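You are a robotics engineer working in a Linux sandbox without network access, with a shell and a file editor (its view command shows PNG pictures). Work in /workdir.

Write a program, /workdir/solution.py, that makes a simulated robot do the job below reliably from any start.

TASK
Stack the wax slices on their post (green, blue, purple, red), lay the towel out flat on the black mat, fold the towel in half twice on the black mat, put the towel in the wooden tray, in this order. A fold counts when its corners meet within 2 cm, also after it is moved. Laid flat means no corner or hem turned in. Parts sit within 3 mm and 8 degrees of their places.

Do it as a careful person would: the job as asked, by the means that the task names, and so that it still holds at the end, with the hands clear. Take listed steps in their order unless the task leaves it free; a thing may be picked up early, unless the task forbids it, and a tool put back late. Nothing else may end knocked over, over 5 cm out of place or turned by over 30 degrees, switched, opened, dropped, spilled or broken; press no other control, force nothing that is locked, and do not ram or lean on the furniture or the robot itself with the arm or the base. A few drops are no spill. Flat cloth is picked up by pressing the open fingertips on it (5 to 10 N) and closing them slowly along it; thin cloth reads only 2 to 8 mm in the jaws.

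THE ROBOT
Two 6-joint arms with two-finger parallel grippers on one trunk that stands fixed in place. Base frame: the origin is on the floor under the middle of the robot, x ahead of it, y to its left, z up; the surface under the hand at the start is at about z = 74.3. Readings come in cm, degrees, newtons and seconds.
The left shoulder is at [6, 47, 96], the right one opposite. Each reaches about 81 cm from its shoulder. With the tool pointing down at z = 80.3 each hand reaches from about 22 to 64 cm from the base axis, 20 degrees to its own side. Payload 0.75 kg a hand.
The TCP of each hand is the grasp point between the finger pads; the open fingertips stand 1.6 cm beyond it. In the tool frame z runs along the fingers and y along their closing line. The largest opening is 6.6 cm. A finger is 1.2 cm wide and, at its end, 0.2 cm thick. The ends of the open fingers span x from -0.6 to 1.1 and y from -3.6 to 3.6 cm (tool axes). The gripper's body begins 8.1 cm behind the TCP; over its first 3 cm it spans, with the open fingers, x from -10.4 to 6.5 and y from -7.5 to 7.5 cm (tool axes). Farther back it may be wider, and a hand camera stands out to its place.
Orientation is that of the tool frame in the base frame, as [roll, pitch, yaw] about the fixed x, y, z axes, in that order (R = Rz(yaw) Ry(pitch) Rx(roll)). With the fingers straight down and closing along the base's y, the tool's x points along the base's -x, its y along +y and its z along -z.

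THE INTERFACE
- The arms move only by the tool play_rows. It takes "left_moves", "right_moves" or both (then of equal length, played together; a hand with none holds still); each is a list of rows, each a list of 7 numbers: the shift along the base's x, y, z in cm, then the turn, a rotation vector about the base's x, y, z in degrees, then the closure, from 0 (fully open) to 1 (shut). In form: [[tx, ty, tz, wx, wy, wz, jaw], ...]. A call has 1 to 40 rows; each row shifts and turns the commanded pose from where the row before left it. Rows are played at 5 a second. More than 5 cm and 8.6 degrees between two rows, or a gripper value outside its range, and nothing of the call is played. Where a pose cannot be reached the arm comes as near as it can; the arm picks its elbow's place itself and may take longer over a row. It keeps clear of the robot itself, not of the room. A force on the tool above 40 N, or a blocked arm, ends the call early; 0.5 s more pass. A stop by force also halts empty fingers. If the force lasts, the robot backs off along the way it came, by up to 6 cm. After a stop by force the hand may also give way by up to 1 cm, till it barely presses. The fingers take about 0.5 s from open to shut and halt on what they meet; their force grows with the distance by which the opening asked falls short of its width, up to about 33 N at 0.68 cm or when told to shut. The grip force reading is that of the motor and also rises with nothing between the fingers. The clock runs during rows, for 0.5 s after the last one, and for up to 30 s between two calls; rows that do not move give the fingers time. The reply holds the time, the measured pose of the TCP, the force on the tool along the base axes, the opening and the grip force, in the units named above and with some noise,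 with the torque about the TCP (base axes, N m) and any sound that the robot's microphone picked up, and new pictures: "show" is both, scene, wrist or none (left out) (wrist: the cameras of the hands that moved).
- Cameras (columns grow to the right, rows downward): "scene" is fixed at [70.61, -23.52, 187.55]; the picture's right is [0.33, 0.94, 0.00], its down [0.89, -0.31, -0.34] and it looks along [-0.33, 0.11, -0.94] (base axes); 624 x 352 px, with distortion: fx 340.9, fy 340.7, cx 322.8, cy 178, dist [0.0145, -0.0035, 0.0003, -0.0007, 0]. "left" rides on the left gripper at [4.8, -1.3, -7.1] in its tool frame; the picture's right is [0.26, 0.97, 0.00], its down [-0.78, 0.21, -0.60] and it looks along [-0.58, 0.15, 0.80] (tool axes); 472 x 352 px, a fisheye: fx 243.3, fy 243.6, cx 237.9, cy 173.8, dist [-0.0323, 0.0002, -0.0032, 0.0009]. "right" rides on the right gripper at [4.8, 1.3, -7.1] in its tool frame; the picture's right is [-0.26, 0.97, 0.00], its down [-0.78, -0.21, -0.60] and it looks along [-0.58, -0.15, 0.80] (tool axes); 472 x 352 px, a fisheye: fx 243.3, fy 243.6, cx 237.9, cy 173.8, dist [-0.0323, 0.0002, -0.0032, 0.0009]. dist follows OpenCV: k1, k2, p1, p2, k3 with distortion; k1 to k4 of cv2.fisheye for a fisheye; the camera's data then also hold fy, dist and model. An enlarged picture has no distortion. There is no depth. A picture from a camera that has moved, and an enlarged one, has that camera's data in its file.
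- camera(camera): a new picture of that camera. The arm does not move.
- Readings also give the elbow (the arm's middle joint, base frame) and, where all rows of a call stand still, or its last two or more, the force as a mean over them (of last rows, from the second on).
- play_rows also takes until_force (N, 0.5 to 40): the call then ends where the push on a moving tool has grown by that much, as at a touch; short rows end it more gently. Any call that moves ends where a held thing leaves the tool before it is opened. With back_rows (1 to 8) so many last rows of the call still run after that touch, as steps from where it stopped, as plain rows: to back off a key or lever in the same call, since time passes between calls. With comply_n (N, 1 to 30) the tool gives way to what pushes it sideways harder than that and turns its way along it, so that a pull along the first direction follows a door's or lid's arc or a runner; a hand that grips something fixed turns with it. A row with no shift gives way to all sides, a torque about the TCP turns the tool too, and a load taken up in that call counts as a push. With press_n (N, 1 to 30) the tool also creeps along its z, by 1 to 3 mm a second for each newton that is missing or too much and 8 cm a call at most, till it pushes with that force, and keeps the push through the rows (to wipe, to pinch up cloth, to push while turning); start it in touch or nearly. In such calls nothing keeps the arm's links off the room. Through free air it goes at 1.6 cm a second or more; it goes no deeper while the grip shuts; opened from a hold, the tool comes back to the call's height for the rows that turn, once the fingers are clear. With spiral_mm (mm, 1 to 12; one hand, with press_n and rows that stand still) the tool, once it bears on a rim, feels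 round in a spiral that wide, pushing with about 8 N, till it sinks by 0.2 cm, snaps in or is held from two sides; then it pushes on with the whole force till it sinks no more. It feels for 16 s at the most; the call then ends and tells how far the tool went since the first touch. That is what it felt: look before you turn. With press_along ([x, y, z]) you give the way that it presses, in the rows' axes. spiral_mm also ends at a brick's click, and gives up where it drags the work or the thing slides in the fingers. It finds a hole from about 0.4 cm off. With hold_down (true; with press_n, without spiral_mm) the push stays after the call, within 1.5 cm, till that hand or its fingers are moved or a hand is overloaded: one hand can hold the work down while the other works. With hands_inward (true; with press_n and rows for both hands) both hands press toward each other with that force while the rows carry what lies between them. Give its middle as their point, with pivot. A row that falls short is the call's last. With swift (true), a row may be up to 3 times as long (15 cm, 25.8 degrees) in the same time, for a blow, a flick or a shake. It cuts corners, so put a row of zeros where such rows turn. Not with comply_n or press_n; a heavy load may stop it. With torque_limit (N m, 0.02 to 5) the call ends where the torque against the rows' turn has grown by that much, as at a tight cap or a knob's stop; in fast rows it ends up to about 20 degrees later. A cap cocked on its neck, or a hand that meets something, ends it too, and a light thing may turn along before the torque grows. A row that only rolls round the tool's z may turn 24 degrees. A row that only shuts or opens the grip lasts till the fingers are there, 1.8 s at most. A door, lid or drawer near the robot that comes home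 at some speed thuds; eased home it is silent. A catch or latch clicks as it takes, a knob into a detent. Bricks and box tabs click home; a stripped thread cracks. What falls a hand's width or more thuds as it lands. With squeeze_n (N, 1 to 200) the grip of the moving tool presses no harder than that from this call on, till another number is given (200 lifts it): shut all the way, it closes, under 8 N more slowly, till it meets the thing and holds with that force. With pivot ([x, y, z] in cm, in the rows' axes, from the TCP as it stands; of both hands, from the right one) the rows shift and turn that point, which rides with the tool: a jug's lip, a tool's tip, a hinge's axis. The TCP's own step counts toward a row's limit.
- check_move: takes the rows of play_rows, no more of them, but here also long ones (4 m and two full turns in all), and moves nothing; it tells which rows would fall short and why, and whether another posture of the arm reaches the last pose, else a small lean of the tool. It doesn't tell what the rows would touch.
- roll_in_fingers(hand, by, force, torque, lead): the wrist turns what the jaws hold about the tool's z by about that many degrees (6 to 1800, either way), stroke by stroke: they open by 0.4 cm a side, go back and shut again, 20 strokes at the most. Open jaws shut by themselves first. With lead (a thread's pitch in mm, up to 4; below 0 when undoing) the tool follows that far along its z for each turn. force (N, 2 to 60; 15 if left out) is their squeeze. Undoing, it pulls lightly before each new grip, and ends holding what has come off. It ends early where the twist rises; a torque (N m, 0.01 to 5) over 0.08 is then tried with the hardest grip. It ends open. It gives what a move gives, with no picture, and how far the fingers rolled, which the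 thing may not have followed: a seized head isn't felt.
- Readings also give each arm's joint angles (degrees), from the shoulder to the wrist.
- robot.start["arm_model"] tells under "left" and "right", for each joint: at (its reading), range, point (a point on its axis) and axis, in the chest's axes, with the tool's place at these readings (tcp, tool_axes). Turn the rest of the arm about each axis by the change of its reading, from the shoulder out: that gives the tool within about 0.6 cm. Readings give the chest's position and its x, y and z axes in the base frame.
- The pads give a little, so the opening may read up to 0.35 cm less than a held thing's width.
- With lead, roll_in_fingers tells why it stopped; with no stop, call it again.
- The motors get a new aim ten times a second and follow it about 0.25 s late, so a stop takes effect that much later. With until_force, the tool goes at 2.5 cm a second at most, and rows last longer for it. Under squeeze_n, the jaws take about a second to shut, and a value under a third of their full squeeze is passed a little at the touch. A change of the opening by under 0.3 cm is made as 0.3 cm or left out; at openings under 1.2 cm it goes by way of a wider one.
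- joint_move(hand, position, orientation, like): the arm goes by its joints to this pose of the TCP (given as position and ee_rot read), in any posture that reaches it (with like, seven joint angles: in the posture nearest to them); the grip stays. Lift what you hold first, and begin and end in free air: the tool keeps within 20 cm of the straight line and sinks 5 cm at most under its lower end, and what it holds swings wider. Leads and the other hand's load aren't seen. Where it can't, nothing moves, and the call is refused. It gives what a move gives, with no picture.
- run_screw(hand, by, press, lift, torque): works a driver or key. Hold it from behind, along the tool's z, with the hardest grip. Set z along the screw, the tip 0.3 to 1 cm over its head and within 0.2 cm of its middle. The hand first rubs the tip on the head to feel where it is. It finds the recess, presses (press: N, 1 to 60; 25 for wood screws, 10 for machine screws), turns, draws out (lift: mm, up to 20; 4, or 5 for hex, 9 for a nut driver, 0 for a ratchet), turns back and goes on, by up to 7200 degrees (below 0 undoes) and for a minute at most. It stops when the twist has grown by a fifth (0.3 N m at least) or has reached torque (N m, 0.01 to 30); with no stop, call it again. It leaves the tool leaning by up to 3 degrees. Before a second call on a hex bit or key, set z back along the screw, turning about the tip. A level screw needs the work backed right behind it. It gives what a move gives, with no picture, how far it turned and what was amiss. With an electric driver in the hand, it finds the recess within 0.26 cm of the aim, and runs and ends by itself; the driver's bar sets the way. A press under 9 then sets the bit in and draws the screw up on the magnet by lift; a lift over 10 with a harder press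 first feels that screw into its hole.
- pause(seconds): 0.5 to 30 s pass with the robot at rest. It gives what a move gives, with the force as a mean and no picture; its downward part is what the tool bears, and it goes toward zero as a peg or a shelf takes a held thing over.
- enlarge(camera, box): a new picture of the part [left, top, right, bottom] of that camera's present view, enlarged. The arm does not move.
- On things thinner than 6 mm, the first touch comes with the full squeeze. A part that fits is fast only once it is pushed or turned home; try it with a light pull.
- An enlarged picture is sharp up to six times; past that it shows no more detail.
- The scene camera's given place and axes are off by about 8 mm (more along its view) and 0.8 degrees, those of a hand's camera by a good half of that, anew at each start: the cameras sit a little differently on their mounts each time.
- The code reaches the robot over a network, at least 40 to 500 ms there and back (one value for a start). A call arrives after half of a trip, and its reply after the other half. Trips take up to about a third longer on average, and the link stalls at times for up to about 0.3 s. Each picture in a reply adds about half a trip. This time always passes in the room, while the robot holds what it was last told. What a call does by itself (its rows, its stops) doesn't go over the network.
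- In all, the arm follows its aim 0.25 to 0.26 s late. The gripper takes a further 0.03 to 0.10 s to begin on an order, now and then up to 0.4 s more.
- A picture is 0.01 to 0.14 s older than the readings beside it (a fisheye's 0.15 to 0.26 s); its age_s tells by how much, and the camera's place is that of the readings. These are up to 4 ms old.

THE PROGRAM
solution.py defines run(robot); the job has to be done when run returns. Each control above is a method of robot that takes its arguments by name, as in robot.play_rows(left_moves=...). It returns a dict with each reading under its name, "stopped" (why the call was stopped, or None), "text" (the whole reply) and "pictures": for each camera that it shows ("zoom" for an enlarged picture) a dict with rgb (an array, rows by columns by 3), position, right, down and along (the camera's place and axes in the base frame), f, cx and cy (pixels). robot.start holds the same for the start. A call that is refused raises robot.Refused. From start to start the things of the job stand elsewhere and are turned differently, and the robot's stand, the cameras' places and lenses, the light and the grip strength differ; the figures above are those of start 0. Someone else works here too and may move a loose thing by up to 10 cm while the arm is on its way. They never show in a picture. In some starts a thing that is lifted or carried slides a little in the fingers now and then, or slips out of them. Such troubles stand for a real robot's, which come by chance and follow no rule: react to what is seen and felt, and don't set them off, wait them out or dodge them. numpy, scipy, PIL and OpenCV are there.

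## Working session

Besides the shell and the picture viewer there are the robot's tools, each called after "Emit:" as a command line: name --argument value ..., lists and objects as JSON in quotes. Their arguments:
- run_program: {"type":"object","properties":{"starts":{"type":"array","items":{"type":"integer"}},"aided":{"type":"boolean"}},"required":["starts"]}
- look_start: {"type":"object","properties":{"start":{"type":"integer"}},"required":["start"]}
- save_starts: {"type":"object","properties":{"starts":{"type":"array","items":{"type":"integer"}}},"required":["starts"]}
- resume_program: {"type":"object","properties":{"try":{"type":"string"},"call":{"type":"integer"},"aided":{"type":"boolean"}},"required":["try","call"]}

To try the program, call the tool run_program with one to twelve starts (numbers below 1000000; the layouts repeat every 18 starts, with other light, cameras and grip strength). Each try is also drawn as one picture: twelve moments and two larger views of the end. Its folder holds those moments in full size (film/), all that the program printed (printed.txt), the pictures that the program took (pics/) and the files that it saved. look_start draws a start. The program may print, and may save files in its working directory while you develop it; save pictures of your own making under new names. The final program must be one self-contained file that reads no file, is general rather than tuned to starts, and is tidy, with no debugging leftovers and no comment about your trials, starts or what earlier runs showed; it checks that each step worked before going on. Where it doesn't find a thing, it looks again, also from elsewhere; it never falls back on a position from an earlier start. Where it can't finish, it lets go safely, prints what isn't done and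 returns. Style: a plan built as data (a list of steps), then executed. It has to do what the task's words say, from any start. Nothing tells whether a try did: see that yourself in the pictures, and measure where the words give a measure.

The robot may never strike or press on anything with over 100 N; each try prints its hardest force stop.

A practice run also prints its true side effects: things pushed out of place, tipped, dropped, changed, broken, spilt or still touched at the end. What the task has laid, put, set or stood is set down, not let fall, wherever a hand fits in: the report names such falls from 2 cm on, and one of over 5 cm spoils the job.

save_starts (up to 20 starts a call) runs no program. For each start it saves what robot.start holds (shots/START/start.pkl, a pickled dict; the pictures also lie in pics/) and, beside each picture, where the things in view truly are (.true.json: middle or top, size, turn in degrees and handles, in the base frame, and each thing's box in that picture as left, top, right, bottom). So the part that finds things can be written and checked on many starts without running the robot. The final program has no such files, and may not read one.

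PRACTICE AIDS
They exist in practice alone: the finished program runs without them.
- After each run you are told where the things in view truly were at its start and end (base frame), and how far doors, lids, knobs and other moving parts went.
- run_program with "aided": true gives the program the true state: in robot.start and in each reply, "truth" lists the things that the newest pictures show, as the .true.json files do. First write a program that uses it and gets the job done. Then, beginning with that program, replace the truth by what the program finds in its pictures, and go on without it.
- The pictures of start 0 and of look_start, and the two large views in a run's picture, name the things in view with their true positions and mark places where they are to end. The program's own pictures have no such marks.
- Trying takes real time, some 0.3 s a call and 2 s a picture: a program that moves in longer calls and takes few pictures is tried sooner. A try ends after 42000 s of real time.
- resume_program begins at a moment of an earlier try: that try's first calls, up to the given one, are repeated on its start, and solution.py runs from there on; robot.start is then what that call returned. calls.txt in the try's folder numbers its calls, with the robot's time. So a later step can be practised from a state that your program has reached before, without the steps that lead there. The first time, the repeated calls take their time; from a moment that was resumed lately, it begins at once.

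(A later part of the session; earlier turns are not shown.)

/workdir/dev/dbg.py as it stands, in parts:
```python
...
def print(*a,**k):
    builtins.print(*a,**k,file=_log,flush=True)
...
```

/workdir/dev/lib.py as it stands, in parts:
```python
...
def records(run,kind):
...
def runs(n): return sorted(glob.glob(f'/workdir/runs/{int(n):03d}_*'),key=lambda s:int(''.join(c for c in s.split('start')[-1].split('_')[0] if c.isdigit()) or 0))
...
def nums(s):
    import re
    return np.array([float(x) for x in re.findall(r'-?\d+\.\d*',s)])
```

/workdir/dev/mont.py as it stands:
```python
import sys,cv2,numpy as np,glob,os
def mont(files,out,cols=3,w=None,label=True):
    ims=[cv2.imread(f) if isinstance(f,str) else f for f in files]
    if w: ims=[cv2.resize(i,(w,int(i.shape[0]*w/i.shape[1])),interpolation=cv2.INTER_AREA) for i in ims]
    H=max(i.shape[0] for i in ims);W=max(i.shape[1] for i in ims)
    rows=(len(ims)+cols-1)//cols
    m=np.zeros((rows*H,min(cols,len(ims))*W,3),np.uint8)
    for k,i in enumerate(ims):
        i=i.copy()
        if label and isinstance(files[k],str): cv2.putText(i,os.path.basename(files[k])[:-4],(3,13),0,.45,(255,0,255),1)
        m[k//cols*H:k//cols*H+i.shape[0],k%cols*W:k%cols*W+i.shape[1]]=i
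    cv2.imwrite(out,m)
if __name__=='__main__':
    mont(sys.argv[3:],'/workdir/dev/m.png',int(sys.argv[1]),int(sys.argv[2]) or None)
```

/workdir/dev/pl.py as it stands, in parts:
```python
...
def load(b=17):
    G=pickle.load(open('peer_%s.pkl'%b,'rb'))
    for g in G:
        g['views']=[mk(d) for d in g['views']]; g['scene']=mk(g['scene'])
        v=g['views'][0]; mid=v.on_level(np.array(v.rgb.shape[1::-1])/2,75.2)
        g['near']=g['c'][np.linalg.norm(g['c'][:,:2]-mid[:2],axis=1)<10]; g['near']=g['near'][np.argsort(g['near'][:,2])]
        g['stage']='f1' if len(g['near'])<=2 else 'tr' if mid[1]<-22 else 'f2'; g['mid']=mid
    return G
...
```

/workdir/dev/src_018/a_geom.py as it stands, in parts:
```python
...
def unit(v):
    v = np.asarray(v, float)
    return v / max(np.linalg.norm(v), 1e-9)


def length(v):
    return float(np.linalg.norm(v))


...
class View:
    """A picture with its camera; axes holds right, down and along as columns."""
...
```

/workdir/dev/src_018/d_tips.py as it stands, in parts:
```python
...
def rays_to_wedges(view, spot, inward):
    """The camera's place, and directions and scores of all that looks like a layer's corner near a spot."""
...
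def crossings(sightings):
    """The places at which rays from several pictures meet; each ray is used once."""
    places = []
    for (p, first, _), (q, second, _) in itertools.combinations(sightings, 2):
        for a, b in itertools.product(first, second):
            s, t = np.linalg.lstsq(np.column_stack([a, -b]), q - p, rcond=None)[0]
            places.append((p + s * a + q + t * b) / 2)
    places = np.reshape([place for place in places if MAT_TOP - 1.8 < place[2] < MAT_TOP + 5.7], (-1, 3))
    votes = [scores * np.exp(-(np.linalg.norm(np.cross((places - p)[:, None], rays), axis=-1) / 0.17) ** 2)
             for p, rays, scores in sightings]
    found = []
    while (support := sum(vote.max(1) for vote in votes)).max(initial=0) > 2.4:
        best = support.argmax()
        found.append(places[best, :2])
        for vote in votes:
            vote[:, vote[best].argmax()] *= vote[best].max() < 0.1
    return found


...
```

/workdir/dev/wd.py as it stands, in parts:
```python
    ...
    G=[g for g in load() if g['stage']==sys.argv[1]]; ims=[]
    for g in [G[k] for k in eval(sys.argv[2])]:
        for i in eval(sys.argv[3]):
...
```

View /workdir/dev/m.png

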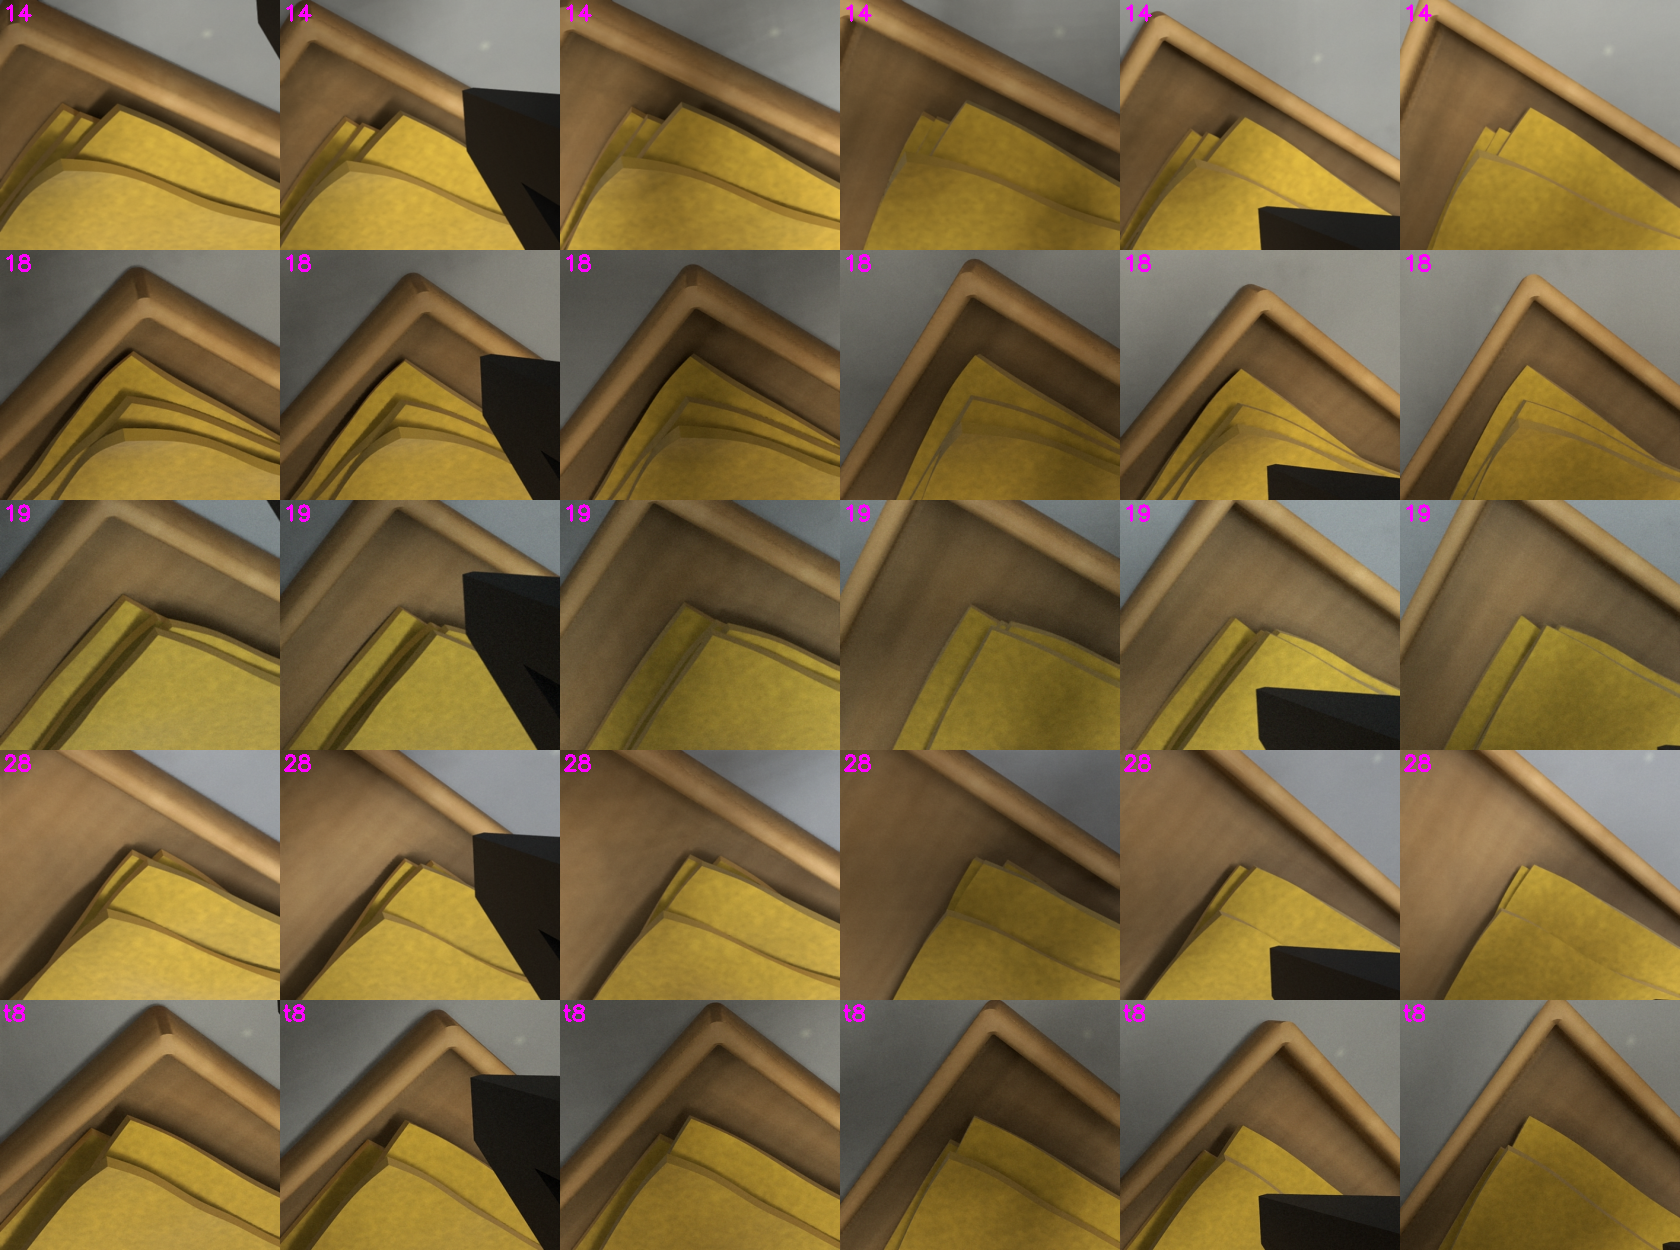

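```bash
cd /workdir/dev; cat > t_set.py <<'E'
from lib import *
out=[]
for b in sys.argv[1:]:
  for run in runs(b):
    cur={}
    for r in records(run,'view'):
        if r['by'][:2]!=['look_at_corners','corners_meet'] or r['view'].rgb.shape==(352,472,3): continue
        cur.setdefault(r['arm'],[]).append(r)
    B={'left':[],'right':[]}
    for l in open(run+'/log.txt'):
        if l.startswith('BUNCH'): B[l.split()[1]].append(nums(l))
    for arm in cur:
        for k,bn in enumerate(B[arm]):
            R=cur[arm][6*k:6*k+6]
            if len(R)<6: continue
            T=np.array(R[-1]['truth']['towel']['own_corners']); T=T[np.linalg.norm(T[:,:2]-bn[:2],axis=1)<15]
            kind='tray' if R[0]['by'][2]=='is_in_tray' else 'f%d'%(len(T)//2)
            out.append(dict(run=run[14:],kind=kind,arm=arm,n=R[0]['n'],tip=bn[:2],inward=unit(bn[2:4]),T=T[np.argsort(T[:,2])],views=[r['view'].__dict__ for r in R]))
pickle.dump(out,open('/tmp/bunches.pkl','wb')); print(len(out))
E
time python3 -W ignore t_set.py 18 19; ls -la /tmp/bunches.pkl; free -g
```

```text
269
-rw-r--r-- 1 agent agent 1079483901 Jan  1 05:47 /tmp/bunches.pkl
               total        used        free      shared  buff/cache   available
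Mem:               3           0           2           0           1           3
Swap:              0           0           0
real	0m29.055s
user	0m26.115s
sys	0m2.991s
```

```bash
cd /workdir/dev; cat > t_ev.py <<'E'
from lib import *
import lib
src=open('/workdir/src/d_tips.py').read()
S=[s for s in pickle.load(open('/tmp/bunches.pkl','rb')) if s['kind']!='f1' or sys.argv[1]=='all']
res={}
for name,subs in {'135':[], '150':[('< 135','< 150')]}.items():
    t=src
    for a,b in subs: assert a in t; t=t.replace(a,b)
    exec(t,lib.__dict__)
    for i,s in enumerate(S):
        vs=[]
        for d in s['views']: v=View.__new__(View); v.__dict__=d; vs.append(v)
        res[name,i]=[lib.rays_to_wedges(v,s['tip']+s['inward'],s['inward']) for v in vs]
for s in S: del s['views']
pickle.dump((S,res),open('/tmp/sight.pkl','wb'))
E
cat > t_ev2.py <<'E'
from lib import *
import lib
S,res=pickle.load(open('/tmp/sight.pkl','rb'))
t=open('/workdir/src/d_tips.py').read().replace('> 2.4','> 1.0').replace('found.append(places[best, :2])','found.append(np.r_[places[best],support[best]])'); exec(t,lib.__dict__)
F={k:np.reshape(lib.crossings(v),(-1,4)) for k,v in res.items()}
pickle.dump((S,F),open('/tmp/found.pkl','wb'))
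gap=lambda P:max([length((p-q)[:2]) for p in P for q in P],default=0)
for name in sorted({k[0] for k in F}):
  for thr in (2.4,2.0,1.7,1.4):
    for kind in (('tray','f2'),('f1',)):
        d=np.array([(gap(s['T']),gap(F[name,i][F[name,i][:,3]>thr]),(F[name,i][:,3]>thr).sum()) for i,s in enumerate(S) if s['kind'] in kind and gap(s['T'])<3])
        if len(d): e=d[:,1]-d[:,0]; print(name,thr,kind,len(d),'under',np.sort(e[e<-.15]),'over',np.sort(e[e>.2]),'n %.2f'%d[:,2].mean())
E
time python3 -W ignore t_ev.py some; python3 -W ignore t_ev2.py
```

```text
135 2.4 ('tray', 'f2') 71 under [-2.51 -2.28 -2.13 -2.02 -1.99 -1.7  -1.53 -1.52 -1.12 -1.06 -0.69 -0.58 -0.52 -0.51 -0.44 -0.35 -0.29 -0.29 -0.28 -0.18] over [] n 2.76
135 2.0 ('tray', 'f2') 71 under [-2.51 -2.28 -2.13 -2.02 -1.99 -1.7  -1.53 -1.12 -1.06 -0.69 -0.58 -0.52 -0.51 -0.44 -0.35 -0.29 -0.29 -0.18] over [0.21] n 2.93
135 1.7 ('tray', 'f2') 71 under [-2.51 -2.28 -2.13 -2.02 -1.99 -1.7  -1.53 -1.12 -1.06 -0.69 -0.58 -0.51 -0.35 -0.29 -0.19 -0.18] over [0.21] n 3.13
135 1.4 ('tray', 'f2') 71 under [-2.51 -2.28 -2.13 -2.02 -1.99 -1.7  -1.53 -1.12 -1.06 -0.69 -0.58 -0.35 -0.19 -0.18] over [0.26 0.46] n 3.35
150 2.4 ('tray', 'f2') 71 under [-2.51 -2.28 -2.13 -2.02 -1.99 -1.7  -1.53 -1.52 -1.12 -1.06 -0.58 -0.51 -0.44 -0.35 -0.29 -0.29 -0.28 -0.18] over [0.28 0.31 0.32 0.33 0.35 0.4  0.43 0.45 0.74 0.85 0.96 1.12 1.12 1.9  1.96 2.29 2.72 3.09 3.4 ] n 3.24
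150 2.0 ('tray', 'f2') 71 under [-2.51 -2.28 -2.13 -2.02 -1.99 -1.7  -1.53 -1.12 -1.06 -0.35] over [0.21 0.26 0.28 0.4  0.42 0.42 0.42 0.45 0.46 0.51 0.63 0.66 0.68 0.68 0.74 0.82 0.82 0.88 0.96 0.96 1.09 1.12 1.17 1.3  1.34 1.53 1.54 1.9  1.96 1.98 2.29 2.39 2.87
 3.48 3.54 3.68 4.15 4.65] n 4.32
150 1.7 ('tray', 'f2') 71 under [-2.51 -2.28 -2.13 -2.02 -1.99 -1.7  -1.53 -1.12 -1.06 -0.35] over [0.26 0.27 0.33 0.4  0.42 0.46 0.47 0.63 0.68 0.74 0.77 0.78 0.82 0.85 0.9  0.96 0.97 1.09 1.09 1.12 1.17 1.25 1.26 1.26 1.3  1.34 1.43 1.44 1.53 1.53 1.54 1.56 1.6
 1.62 1.88 1.9  1.98 2.05 2.09 2.17 2.49 2.55 2.87 3.06 3.48 3.68 4.15 4.4  4.65] n 5.63
150 1.4 ('tray', 'f2') 71 under [-2.51 -2.28 -2.13 -2.02 -1.99 -1.7  -1.53 -1.12 -1.06 -0.35] over [0.26 0.27 0.34 0.4  0.41 0.46 0.63 0.67 0.72 0.78 0.86 0.96 1.03 1.12 1.18 1.25 1.26 1.3  1.31 1.42 1.43 1.47 1.48 1.48 1.52 1.53 1.56 1.6  1.62 1.66 1.67 1.7  1.9
 1.98 2.05 2.07 2.11 2.17 2.17 2.51 2.54 2.55 2.55 2.8  3.06 3.24 3.34 3.48 3.5  3.78 4.15 4.4  4.65 4.82] n 7.28
real	1m30.606s
user	1m22.536s
sys	0m8.108s
```

```bash
cd /workdir/dev; cat > t_ev3.py <<'E'
from lib import *
S,F=pickle.load(open('/tmp/found.pkl','rb'))
gap=lambda P:max([length((p-q)[:2]) for p in P for q in P],default=0)
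for i,s in enumerate(S):
    f=F[sys.argv[1],i]; g=gap(f[f[:,3]>float(sys.argv[2])])
    if gap(s['T'])<3 and not -.15<g-gap(s['T'])<.25: print(i,s['run'],s['kind'],s['n'],'%.2f %.2f'%(gap(s['T']),g),(s['T']-s['T'][0]).round(1).tolist()[1:],(f-np.r_[s['T'][0],0]).round(1).tolist())
E
python3 -W ignore t_ev3.py 135 1.7; grep -n "^PEEPS" src_018/d_tips.py
```

```text
2 018_start0 f2 228 1.22 0.87 [[-0.1, -0.6, 0.5], [0.9, 0.1, 0.6], [0.7, -0.4, 2.1]] [[0.2, 0.5, 0.3, 4.7], [1.1, 0.8, 0.8, 3.9]]
4 018_start1 f2 185 2.13 0.00 [[1.3, 0.3, 0.6], [1.6, 1.4, 1.0], [1.1, 0.8, 2.0]] []
21 018_start8 f2 125 1.70 0.00 [[0.3, -0.4, 0.6], [0.8, 1.2, 1.1], [0.0, -0.3, 2.1]] []
22 018_start8 f2 179 1.71 1.53 [[1.0, -0.1, 0.6], [0.4, 1.5, 0.9], [1.0, 0.5, 2.1]] [[0.7, 1.5, 1.1, 5.3], [1.3, 0.5, 2.4, 5.2], [0.3, -0.0, -0.1, 4.2], [0.8, 1.4, 0.5, 1.7], [0.2, 0.1, 0.5, 1.3], [1.9, 0.0, 0.9, 1.1]]
32 019_start12 f2 168 2.51 0.00 [[0.5, -1.0, 0.6], [0.9, 0.9, 1.1], [-0.3, -1.3, 2.1]] []
33 019_start12 f2 260 1.99 0.00 [[0.0, -0.6, 0.6], [0.4, 0.9, 1.1], [-0.2, -1.0, 1.7]] []
35 019_start13 f2 223 1.06 0.00 [[-0.7, -0.2, 0.5], [-0.6, 0.3, 1.4], [0.1, -0.5, 2.1]] []
38 019_start14 f2 163 2.28 0.00 [[-0.2, -0.7, 0.7], [0.7, 1.4, 1.1], [1.2, 0.4, 2.3]] []
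42 019_start15 f2 162 2.02 0.00 [[-0.4, -0.5, 0.6], [0.3, 1.4, 0.9], [-0.2, -0.3, 2.3]] []
43 019_start15 f2 232 1.53 0.00 [[-0.2, -0.2, 0.5], [-1.0, -0.6, 1.0], [-1.3, -0.8, 1.5]] []
51 019_start18 f2 147 1.58 1.00 [[-1.5, 0.3, 0.0], [-0.8, -0.1, 1.5], [-0.6, -1.0, 2.7]] [[-1.2, 0.8, 0.2, 5.1], [-0.3, 0.3, 1.7, 4.8], [-0.2, -0.6, 2.9, 1.1]]
54 019_start18 tray 159 1.55 1.36 [[-1.2, 0.8, 0.2], [-0.9, -0.1, 1.5], [-0.8, -0.7, 2.7]] [[-0.3, 0.8, 0.2, 4.6], [0.1, -0.1, 1.6, 4.5], [-0.2, -0.6, 2.7, 1.9]]
56 019_start19 f2 223 1.12 0.00 [[0.9, 0.0, 0.6], [1.1, -0.2, 1.3], [1.0, 0.1, 1.8]] []
58 019_start19 tray 235 1.24 0.73 [[1.0, 0.0, 0.6], [1.2, 0.3, 1.2], [0.7, 0.2, 1.8]] [[0.7, -0.3, 1.9, 4.6], [-0.0, -0.4, 0.1, 4.6], [1.2, -0.2, 0.7, 1.5]]
60 019_start20 f2 118 1.90 1.61 [[-1.2, -1.0, 0.5], [-0.1, 0.2, 1.2], [0.7, -0.9, 2.5]] [[-0.7, -1.3, 0.7, 5.1], [0.4, -0.2, 1.5, 4.7], [0.6, -0.3, -0.1, 3.2], [1.3, -1.3, 2.7, 1.6]]
62 019_start21 f2 49 1.33 0.65 [[0.1, 0.1, 0.5], [-0.3, 1.3, 0.8], [0.1, 0.8, 1.5]] [[-0.1, 1.5, 0.9, 4.7], [0.3, 1.1, 1.7, 3.2]]
5:PEEPS = ((11, 0), (6.5, -2.5), (6.5, 2.5), (2.5, 4), (2.5, -4), (-1, 0))    # steps of the camera, in the tool frame
```

```bash
cd /workdir/dev; python3 - <<'E'
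s=open('t_set.py').read()
s=s.replace("        if l.startswith('BUNCH'):","        if l.startswith(('STEP','DID')): doing=l[0]=='S'\n        if l.startswith('BUNCH') and not doing:")
s=s.replace("views=[r['view'].__dict__ for r in R]","views=[dict(r['view'].__dict__,rgb=cv2.imencode('.png',r['view'].rgb)[1]) for r in R]")
open('t_set.py','w').write(s)
s=open('t_ev.py').read()
s=s.replace("v.__dict__=d;","v.__dict__=dict(d,rgb=cv2.imdecode(d['rgb'],1));")
s=s.replace("{'135':[], '150':[('< 135','< 150')]}","eval(sys.argv[2])")
open('t_ev.py','w').write(s)
E
python3 -W ignore t_set.py 18 19; python3 -W ignore t_ev.py some "{'135':[],'141':[('< 135','< 141')],'141s':[('< 135','< 141'),('** 12','** 20')],'150s':[('< 135','< 150'),('** 12','** 36')]}"; python3 -W ignore t_ev2.py | cut -c1-250
```

```text
269
135 2.4 ('tray', 'f2') 71 under [-2.28 -1.52 -0.69 -0.52 -0.51 -0.29 -0.28 -0.16] over [] n 3.28
135 2.0 ('tray', 'f2') 71 under [-0.69 -0.56 -0.52 -0.51 -0.29 -0.16] over [] n 3.48
135 1.7 ('tray', 'f2') 71 under [-0.69 -0.56 -0.51 -0.19 -0.16] over [0.24 2.13] n 3.72
135 1.4 ('tray', 'f2') 71 under [-0.69 -0.19 -0.16] over [0.24 0.26 1.17 2.13] n 3.90
141 2.4 ('tray', 'f2') 71 under [-2.28 -1.52 -0.69 -0.52 -0.51 -0.29 -0.28 -0.16] over [] n 3.28
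141 2.0 ('tray', 'f2') 71 under [-1.52 -0.69 -0.56 -0.51 -0.29 -0.16] over [1.17 1.31 1.38 1.43 1.43 1.7  2.03 4.26] n 3.63
141 1.7 ('tray', 'f2') 71 under [-0.69 -0.56 -0.51 -0.16] over [0.24 0.56 0.91 1.17 1.19 1.26 1.31 1.38 1.43 1.43 1.56 1.7  1.84 2.13 2.16 4.13 4.26] n 4.03
141 1.4 ('tray', 'f2') 71 under [-0.69] over [0.24 0.26 0.56 0.91 1.17 1.17 1.19 1.24 1.26 1.31 1.38 1.43 1.43 1.65 1.69 1.7  1.74 1.84 1.94 2.05 2.22 2.46 2.52 2.86 4.13 4.26 4.58] n 4.54
141s 2.4 ('tray', 'f2') 71 under [-2.28 -1.97 -1.52 -0.66 -0.51 -0.46 -0.27 -0.18 -0.16] over [] n 3.20
141s 2.0 ('tray', 'f2') 71 under [-1.52 -0.66 -0.56 -0.51 -0.46 -0.27 -0.18 -0.16] over [2.17] n 3.45
141s 1.7 ('tray', 'f2') 71 under [-0.66 -0.56 -0.51 -0.18 -0.16] over [0.24 2.17] n 3.66
141s 1.4 ('tray', 'f2') 71 under [-0.66 -0.51 -0.18 -0.16] over [0.24 1.17 2.17] n 3.85
150s 2.4 ('tray', 'f2') 71 under [-2.28 -1.97 -1.52 -1.   -0.65 -0.5  -0.46 -0.37 -0.27 -0.17 -0.16] over [] n 3.04
150s 2.0 ('tray', 'f2') 71 under [-1.52 -0.65 -0.56 -0.5  -0.46 -0.37 -0.34 -0.27 -0.17 -0.16] over [] n 3.27
150s 1.7 ('tray', 'f2') 71 under [-0.65 -0.56 -0.5  -0.27 -0.17 -0.16] over [0.24 2.07] n 3.54
150s 1.4 ('tray', 'f2') 71 under [-0.65 -0.5  -0.17 -0.16] over [0.24 1.05 1.22 2.07] n 3.82
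```

```bash
cd /workdir/dev; python3 -W ignore t_ev.py all "{'135':[]}"; python3 -W ignore t_ev2.py >/dev/null; cat > t_ev4.py <<'E'
from lib import *
S,F=pickle.load(open('/tmp/found.pkl','rb'))
gap=lambda P:max([length((p-q)[:2]) for p in P for q in P],default=0)
for kind in (('tray',),('f2',),('f1',)):
  for thr in (2.4,1.6,1.4,1.2):
    for cap in (0,1):
        d=[]
        for i,s in enumerate(S):
            if s['kind'] in kind and gap(s['T'])<3.5:
                f=F['135',i]; f=f[f[:,3]>thr]; f=f[(np.arange(len(f))<len(s['T']))|(f[:,3]>2.4)] if cap else f
                d.append((gap(s['T']),gap(f),len(f)))
        d=np.array(d); e=d[:,1]-d[:,0]; print(kind,thr,cap,len(d),'under',d[(e<-.15)&(d[:,0]>1.2)].round(1).tolist(),'over',np.sort(e[e>.2]),'n %.2f'%d[:,2].mean(),'mean %.2f sd %.2f'%(e[abs(e)<.3].mean(),e[abs(e)<.3].std()))
E
python3 -W ignore t_ev4.py
```

```text
('tray',) 2.4 0 22 under [[2.0, 1.7, 2.0], [1.6, 1.0, 2.0], [1.2, 0.7, 2.0], [2.2, 1.9, 3.0]] over [] n 2.95 mean -0.02 sd 0.10
('tray',) 2.4 1 22 under [[2.0, 1.7, 2.0], [1.6, 1.0, 2.0], [1.2, 0.7, 2.0], [2.2, 1.9, 3.0]] over [] n 2.95 mean -0.02 sd 0.10
('tray',) 1.6 0 22 under [[1.6, 1.4, 3.0], [1.2, 0.7, 2.0]] over [] n 3.36 mean 0.00 sd 0.08
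('tray',) 1.6 1 22 under [[1.6, 1.4, 3.0], [1.2, 0.7, 2.0]] over [] n 3.36 mean 0.00 sd 0.08
('tray',) 1.4 0 22 under [[1.6, 1.4, 3.0]] over [0.26] n 3.59 mean 0.01 sd 0.09
('tray',) 1.4 1 22 under [[1.6, 1.4, 3.0]] over [] n 3.45 mean 0.01 sd 0.07
('tray',) 1.2 0 22 under [[1.6, 1.4, 3.0]] over [0.26 0.62] n 3.82 mean 0.02 sd 0.09
('tray',) 1.2 1 22 under [[1.6, 1.4, 3.0]] over [] n 3.55 mean 0.01 sd 0.07
('f2',) 2.4 0 51 under [[1.7, 1.5, 3.0], [1.5, 0.0, 1.0], [2.3, 0.0, 1.0], [1.3, 0.6, 2.0]] over [] n 3.49 mean 0.04 sd 0.08
('f2',) 2.4 1 51 under [[1.7, 1.5, 3.0], [1.5, 0.0, 1.0], [2.3, 0.0, 1.0], [1.3, 0.6, 2.0]] over [] n 3.49 mean 0.04 sd 0.08
('f2',) 1.6 0 51 under [[1.7, 1.5, 3.0], [1.3, 0.6, 2.0]] over [0.24 1.17 2.13] n 4.00 mean 0.05 sd 0.08
('f2',) 1.6 1 51 under [[1.7, 1.5, 3.0], [2.3, 1.9, 4.0], [1.3, 0.6, 2.0]] over [0.24] n 3.71 mean 0.04 sd 0.08
('f2',) 1.4 0 51 under [[1.7, 1.5, 3.0], [1.3, 0.6, 2.0]] over [0.24 1.17 2.13] n 4.08 mean 0.05 sd 0.08
('f2',) 1.4 1 51 under [[1.7, 1.5, 3.0], [2.3, 1.9, 4.0], [1.3, 0.6, 2.0]] over [0.24] n 3.75 mean 0.04 sd 0.08
('f2',) 1.2 0 51 under [[1.7, 1.5, 4.0], [1.3, 0.6, 2.0]] over [0.24 1.17 2.13 2.97] n 4.29 mean 0.04 sd 0.08
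('f2',) 1.2 1 51 under [[1.7, 1.5, 4.0], [2.3, 1.9, 4.0], [1.3, 0.6, 2.0]] over [0.24] n 3.80 mean 0.04 sd 0.08
('f1',) 2.4 0 194 under [[2.5, 0.0, 1.0], [3.3, 0.0, 1.0], [1.2, 0.0, 1.0], [1.6, 0.0, 1.0], [2.2, 0.0, 0.0], [1.3, 0.0, 1.0], [3.2, 0.0, 1.0], [1.3, 0.0, 1.0], [2.0, 0.0, 0.0], [1.6, 0.0, 1.0], [1.9, 0.0, 1.0]] over [0.2  0.23 0.24 0.26 1.38 1.5  1.52 1.9  1.98 2.05 2.12 2.24 3.1 ] n 2.06 mean 0.05 sd 0.07
('f1',) 2.4 1 194 under [[2.5, 0.0, 1.0], [3.3, 0.0, 1.0], [1.2, 0.0, 1.0], [1.6, 0.0, 1.0], [2.2, 0.0, 0.0], [1.3, 0.0, 1.0], [3.2, 0.0, 1.0], [1.3, 0.0, 1.0], [2.0, 0.0, 0.0], [1.6, 0.0, 1.0], [1.9, 0.0, 1.0]] over [0.2  0.23 0.24 0.26 1.38 1.5  1.52 1.9  1.98 2.05 2.12 2.24 3.1 ] n 2.06 mean 0.05 sd 0.07
('f1',) 1.6 0 194 under [[2.5, 0.0, 1.0], [3.3, 0.0, 1.0], [1.2, 0.0, 1.0], [1.6, 0.0, 1.0], [2.2, 2.0, 4.0], [1.3, 0.0, 1.0], [3.2, 0.0, 1.0], [1.3, 0.0, 1.0], [2.0, 0.0, 1.0], [1.6, 0.0, 1.0], [1.9, 0.0, 1.0]] over [0.2  0.23 0.24 0.25 0.32 0.41 1.24 1.38 1.45 1.53 1.59 1.73 1.75 1.98 1.99 2.02 2.05 2.12 2.16 2.24 2.97 2.99 3.1  3.55 4.25] n 2.45 mean 0.05 sd 0.08
('f1',) 1.6 1 194 under [[2.5, 0.0, 1.0], [3.3, 0.0, 1.0], [1.2, 0.0, 1.0], [1.6, 0.0, 1.0], [2.2, 1.0, 2.0], [1.3, 0.0, 1.0], [3.2, 0.0, 1.0], [1.3, 0.0, 1.0], [2.0, 0.0, 1.0], [1.6, 0.0, 1.0], [1.9, 0.0, 1.0]] over [0.2  0.23 0.24 0.26 0.41 1.38 1.5  1.52 1.9  1.98 2.05 2.12 2.24 3.1 ] n 2.11 mean 0.05 sd 0.07
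('f1',) 1.4 0 194 under [[2.5, 0.0, 1.0], [3.3, 0.0, 1.0], [1.2, 0.0, 1.0], [1.6, 0.0, 1.0], [2.2, 2.0, 4.0], [1.3, 0.0, 1.0], [3.2, 0.0, 1.0], [1.3, 0.0, 1.0], [2.0, 0.0, 1.0], [1.6, 0.0, 1.0], [1.9, 0.0, 1.0]] over [0.2  0.23 0.24 0.24 0.25 0.32 0.35 0.41 1.24 1.53 1.59 1.73 1.75 1.86 1.98 1.98 1.99 2.02 2.05 2.12 2.18 2.24 2.41 2.53 2.74 2.75 2.8  2.97 2.99 3.1  3.22 3.55 3.61
 4.25] n 2.58 mean 0.05 sd 0.07
('f1',) 1.4 1 194 under [[2.5, 0.0, 1.0], [3.3, 0.0, 1.0], [1.2, 0.0, 1.0], [1.6, 0.0, 1.0], [2.2, 1.0, 2.0], [1.3, 0.0, 1.0], [3.2, 0.0, 1.0], [1.3, 0.0, 1.0], [2.0, 0.0, 1.0], [1.6, 0.0, 1.0], [1.9, 0.0, 1.0]] over [0.2  0.23 0.24 0.26 0.35 0.41 1.38 1.5  1.52 1.9  1.98 2.05 2.12 2.24 3.1 ] n 2.12 mean 0.05 sd 0.07
('f1',) 1.2 0 194 under [[3.3, 0.0, 1.0], [1.2, 0.0, 1.0], [1.6, 0.0, 1.0], [2.2, 2.0, 4.0], [1.3, 0.0, 1.0], [3.2, 0.0, 1.0], [1.3, 0.0, 1.0], [2.0, 0.0, 1.0], [1.6, 0.0, 1.0], [1.9, 0.0, 1.0]] over [0.2  0.23 0.24 0.24 0.25 0.32 0.35 0.41 0.82 1.24 1.25 1.73 1.75 1.77 1.98 1.98 2.02 2.05 2.1  2.12 2.12 2.16 2.18 2.24 2.41 2.51 2.53 2.74 2.75 2.8  2.97 2.99 3.06
 3.1  3.22 3.55 3.61 4.25] n 2.72 mean 0.05 sd 0.08
('f1',) 1.2 1 194 under [[3.3, 0.0, 1.0], [1.2, 0.0, 1.0], [1.6, 0.0, 1.0], [2.2, 1.0, 2.0], [1.3, 0.0, 1.0], [3.2, 0.0, 1.0], [1.3, 0.0, 1.0], [2.0, 0.0, 1.0], [1.6, 0.0, 1.0], [1.9, 0.0, 1.0]] over [0.2  0.23 0.24 0.26 0.35 0.41 1.38 1.5  1.52 1.9  1.98 2.05 2.12 2.24 3.1 ] n 2.13 mean 0.05 sd 0.07
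```

```bash
cd /workdir/dev; sed -i 's/for thr in (2.4,1.6,1.4,1.2):/for thr in (1.3,):/; s/for cap in (0,1):/for cap in (2.4,3,3.5,9):/; s/f\[:,3\]>2.4/f[:,3]>cap/' t_ev4.py; python3 -W ignore t_ev4.py | cut -c1-330; cat >> t_ev4.py <<'E'
for i,s in enumerate(S):
    f=F['135',i]
    if s['kind']=='f1' and gap(f[f[:,3]>2.4])>gap(s['T'])+.5: print(s['run'],s['arm'],(s['T'][1]-s['T'][0]).round(1),(f-np.r_[s['T'][0],0]).round(1).tolist()[:4])
E
python3 -W ignore t_ev4.py | tail -n +13
```

```text
('tray',) 1.3 2.4 22 under [[1.6, 1.4, 3.0]] over [] n 3.50 mean 0.01 sd 0.07
('tray',) 1.3 3 22 under [[1.6, 1.4, 3.0]] over [] n 3.50 mean 0.01 sd 0.07
('tray',) 1.3 3.5 22 under [[1.6, 1.4, 3.0]] over [] n 3.50 mean 0.01 sd 0.07
('tray',) 1.3 9 22 under [[1.6, 1.4, 3.0]] over [] n 3.50 mean 0.01 sd 0.07
('f2',) 1.3 2.4 51 under [[1.7, 1.5, 4.0], [2.3, 1.9, 4.0], [1.3, 0.6, 2.0]] over [0.24] n 3.78 mean 0.04 sd 0.08
('f2',) 1.3 3 51 under [[1.7, 1.5, 4.0], [2.3, 1.9, 4.0], [1.3, 0.6, 2.0]] over [0.24] n 3.71 mean 0.04 sd 0.08
('f2',) 1.3 3.5 51 under [[1.7, 1.5, 4.0], [2.3, 1.9, 4.0], [1.3, 0.6, 2.0]] over [0.24] n 3.67 mean 0.04 sd 0.08
('f2',) 1.3 9 51 under [[1.7, 1.5, 4.0], [2.3, 1.9, 4.0], [1.3, 0.6, 2.0]] over [0.24] n 3.67 mean 0.04 sd 0.08
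('f1',) 1.3 2.4 194 under [[2.5, 0.0, 1.0], [3.3, 0.0, 1.0], [1.2, 0.0, 1.0], [1.6, 0.0, 1.0], [2.2, 1.0, 2.0], [1.3, 0.0, 1.0], [3.2, 0.0, 1.0], [1.3, 0.0, 1.0], [2.0, 0.0, 1.0], [1.6, 0.0, 1.0], [1.9, 0.0, 1.0]] over [0.2  0.23 0.24 0.26 0.35 0.41 1.38 1.5  1.52 1.9  1.98 2.05 2.12 2.24 3.1 ] n 2.12 mean 0.05 sd 0.07
('f1',) 1.3 3 194 under [[2.5, 0.0, 1.0], [3.3, 0.0, 1.0], [1.2, 0.0, 1.0], [1.6, 0.0, 1.0], [2.2, 1.0, 2.0], [1.3, 0.0, 1.0], [3.2, 0.0, 1.0], [1.3, 0.0, 1.0], [2.0, 0.0, 1.0], [1.6, 0.0, 1.0], [1.9, 0.0, 1.0]] over [0.2  0.24 0.26 0.35 0.41 1.38 1.4  1.52 1.9  1.98 2.05 2.12 2.24 3.1 ] n 2.05 mean 0.05 sd 0.07
('f1',) 1.3 3.5 194 under [[2.5, 0.0, 1.0], [3.3, 0.0, 1.0], [1.2, 0.0, 1.0], [1.6, 0.0, 1.0], [2.2, 1.0, 2.0], [1.3, 0.0, 1.0], [3.2, 0.0, 1.0], [1.3, 0.0, 1.0], [2.0, 0.0, 1.0], [1.6, 0.0, 1.0], [1.9, 0.0, 1.0]] over [0.2  0.24 0.26 0.35 0.41 0.49 1.4  1.9  2.05 2.12] n 1.98 mean 0.04 sd 0.07
('f1',) 1.3 9 194 under [[2.5, 0.0, 1.0], [3.3, 0.0, 1.0], [1.2, 0.0, 1.0], [1.6, 0.0, 1.0], [2.2, 1.0, 2.0], [1.3, 0.0, 1.0], [3.2, 0.0, 1.0], [1.3, 0.0, 1.0], [2.0, 0.0, 1.0], [1.6, 0.0, 1.0], [1.9, 0.0, 1.0], [2.8, 0.2, 2.0], [2.8, 0.2, 2.0]] over [0.2  0.24 0.26 0.35 0.41 0.49 1.4  1.9  2.05 2.12] n 1.93 mean 0.04 sd 0.07
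018_start0 left [-0.6 -0.4  1.4] [[0.2, 0.5, -0.1, 4.6], [-0.4, 0.1, 1.7, 4.4], [3.4, 0.5, 1.1, 3.2]]
018_start1 left [ 1.5 -0.1  1.5] [[0.5, -0.6, 0.3, 4.8], [1.9, -0.7, 1.3, 3.6], [2.0, -3.0, 1.2, 3.5], [2.2, -0.6, 1.8, 2.4]]
018_start2 right [0.4 0.9 1. ] [[0.1, -0.3, 0.3, 5.1], [2.9, 0.5, 1.3, 3.8], [3.2, 0.2, 1.3, 2.4], [0.1, -0.1, -0.2, 1.9]]
018_start5 right [0.8 2.3 0.4] [[0.8, 0.2, -0.2, 5.3], [1.6, 2.7, 0.5, 4.3], [1.0, 0.4, -0.0, 4.1], [5.0, 2.1, -0.2, 3.2]]
018_start7 right [0.4 1.7 1.1] [[-0.1, 0.3, 0.3, 5.2], [3.1, 2.2, 0.8, 2.8], [0.3, 2.1, 1.4, 2.4], [1.9, 2.1, 1.0, 1.2]]
019_start15 left [-2.  -0.1  0.4] [[-1.4, -0.3, 0.7, 4.6], [2.7, -0.5, 1.0, 3.9], [0.8, -0.1, 0.1, 3.3], [0.6, -0.1, -0.2, 1.0]]
019_start16 left [-1.  -0.2  2.9] [[0.4, -0.1, 0.1, 4.2], [1.7, -0.7, 0.9, 3.1], [-0.8, -0.2, 2.6, 3.1], [0.7, -0.0, 2.1, 2.3]]
019_start16 right [-0.3  1.   1.5] [[-0.1, -0.2, 0.2, 4.8], [-0.6, 2.2, 0.9, 2.6], [0.8, 0.1, 1.1, 2.5], [-0.6, 0.9, 1.2, 2.3]]
019_start19 left [1.7 0.9 0.6] [[0.4, -0.6, 0.3, 4.9], [2.2, 0.3, 1.0, 4.4], [2.1, 0.4, 0.5, 3.7], [4.3, -0.3, 1.3, 3.5]]
```

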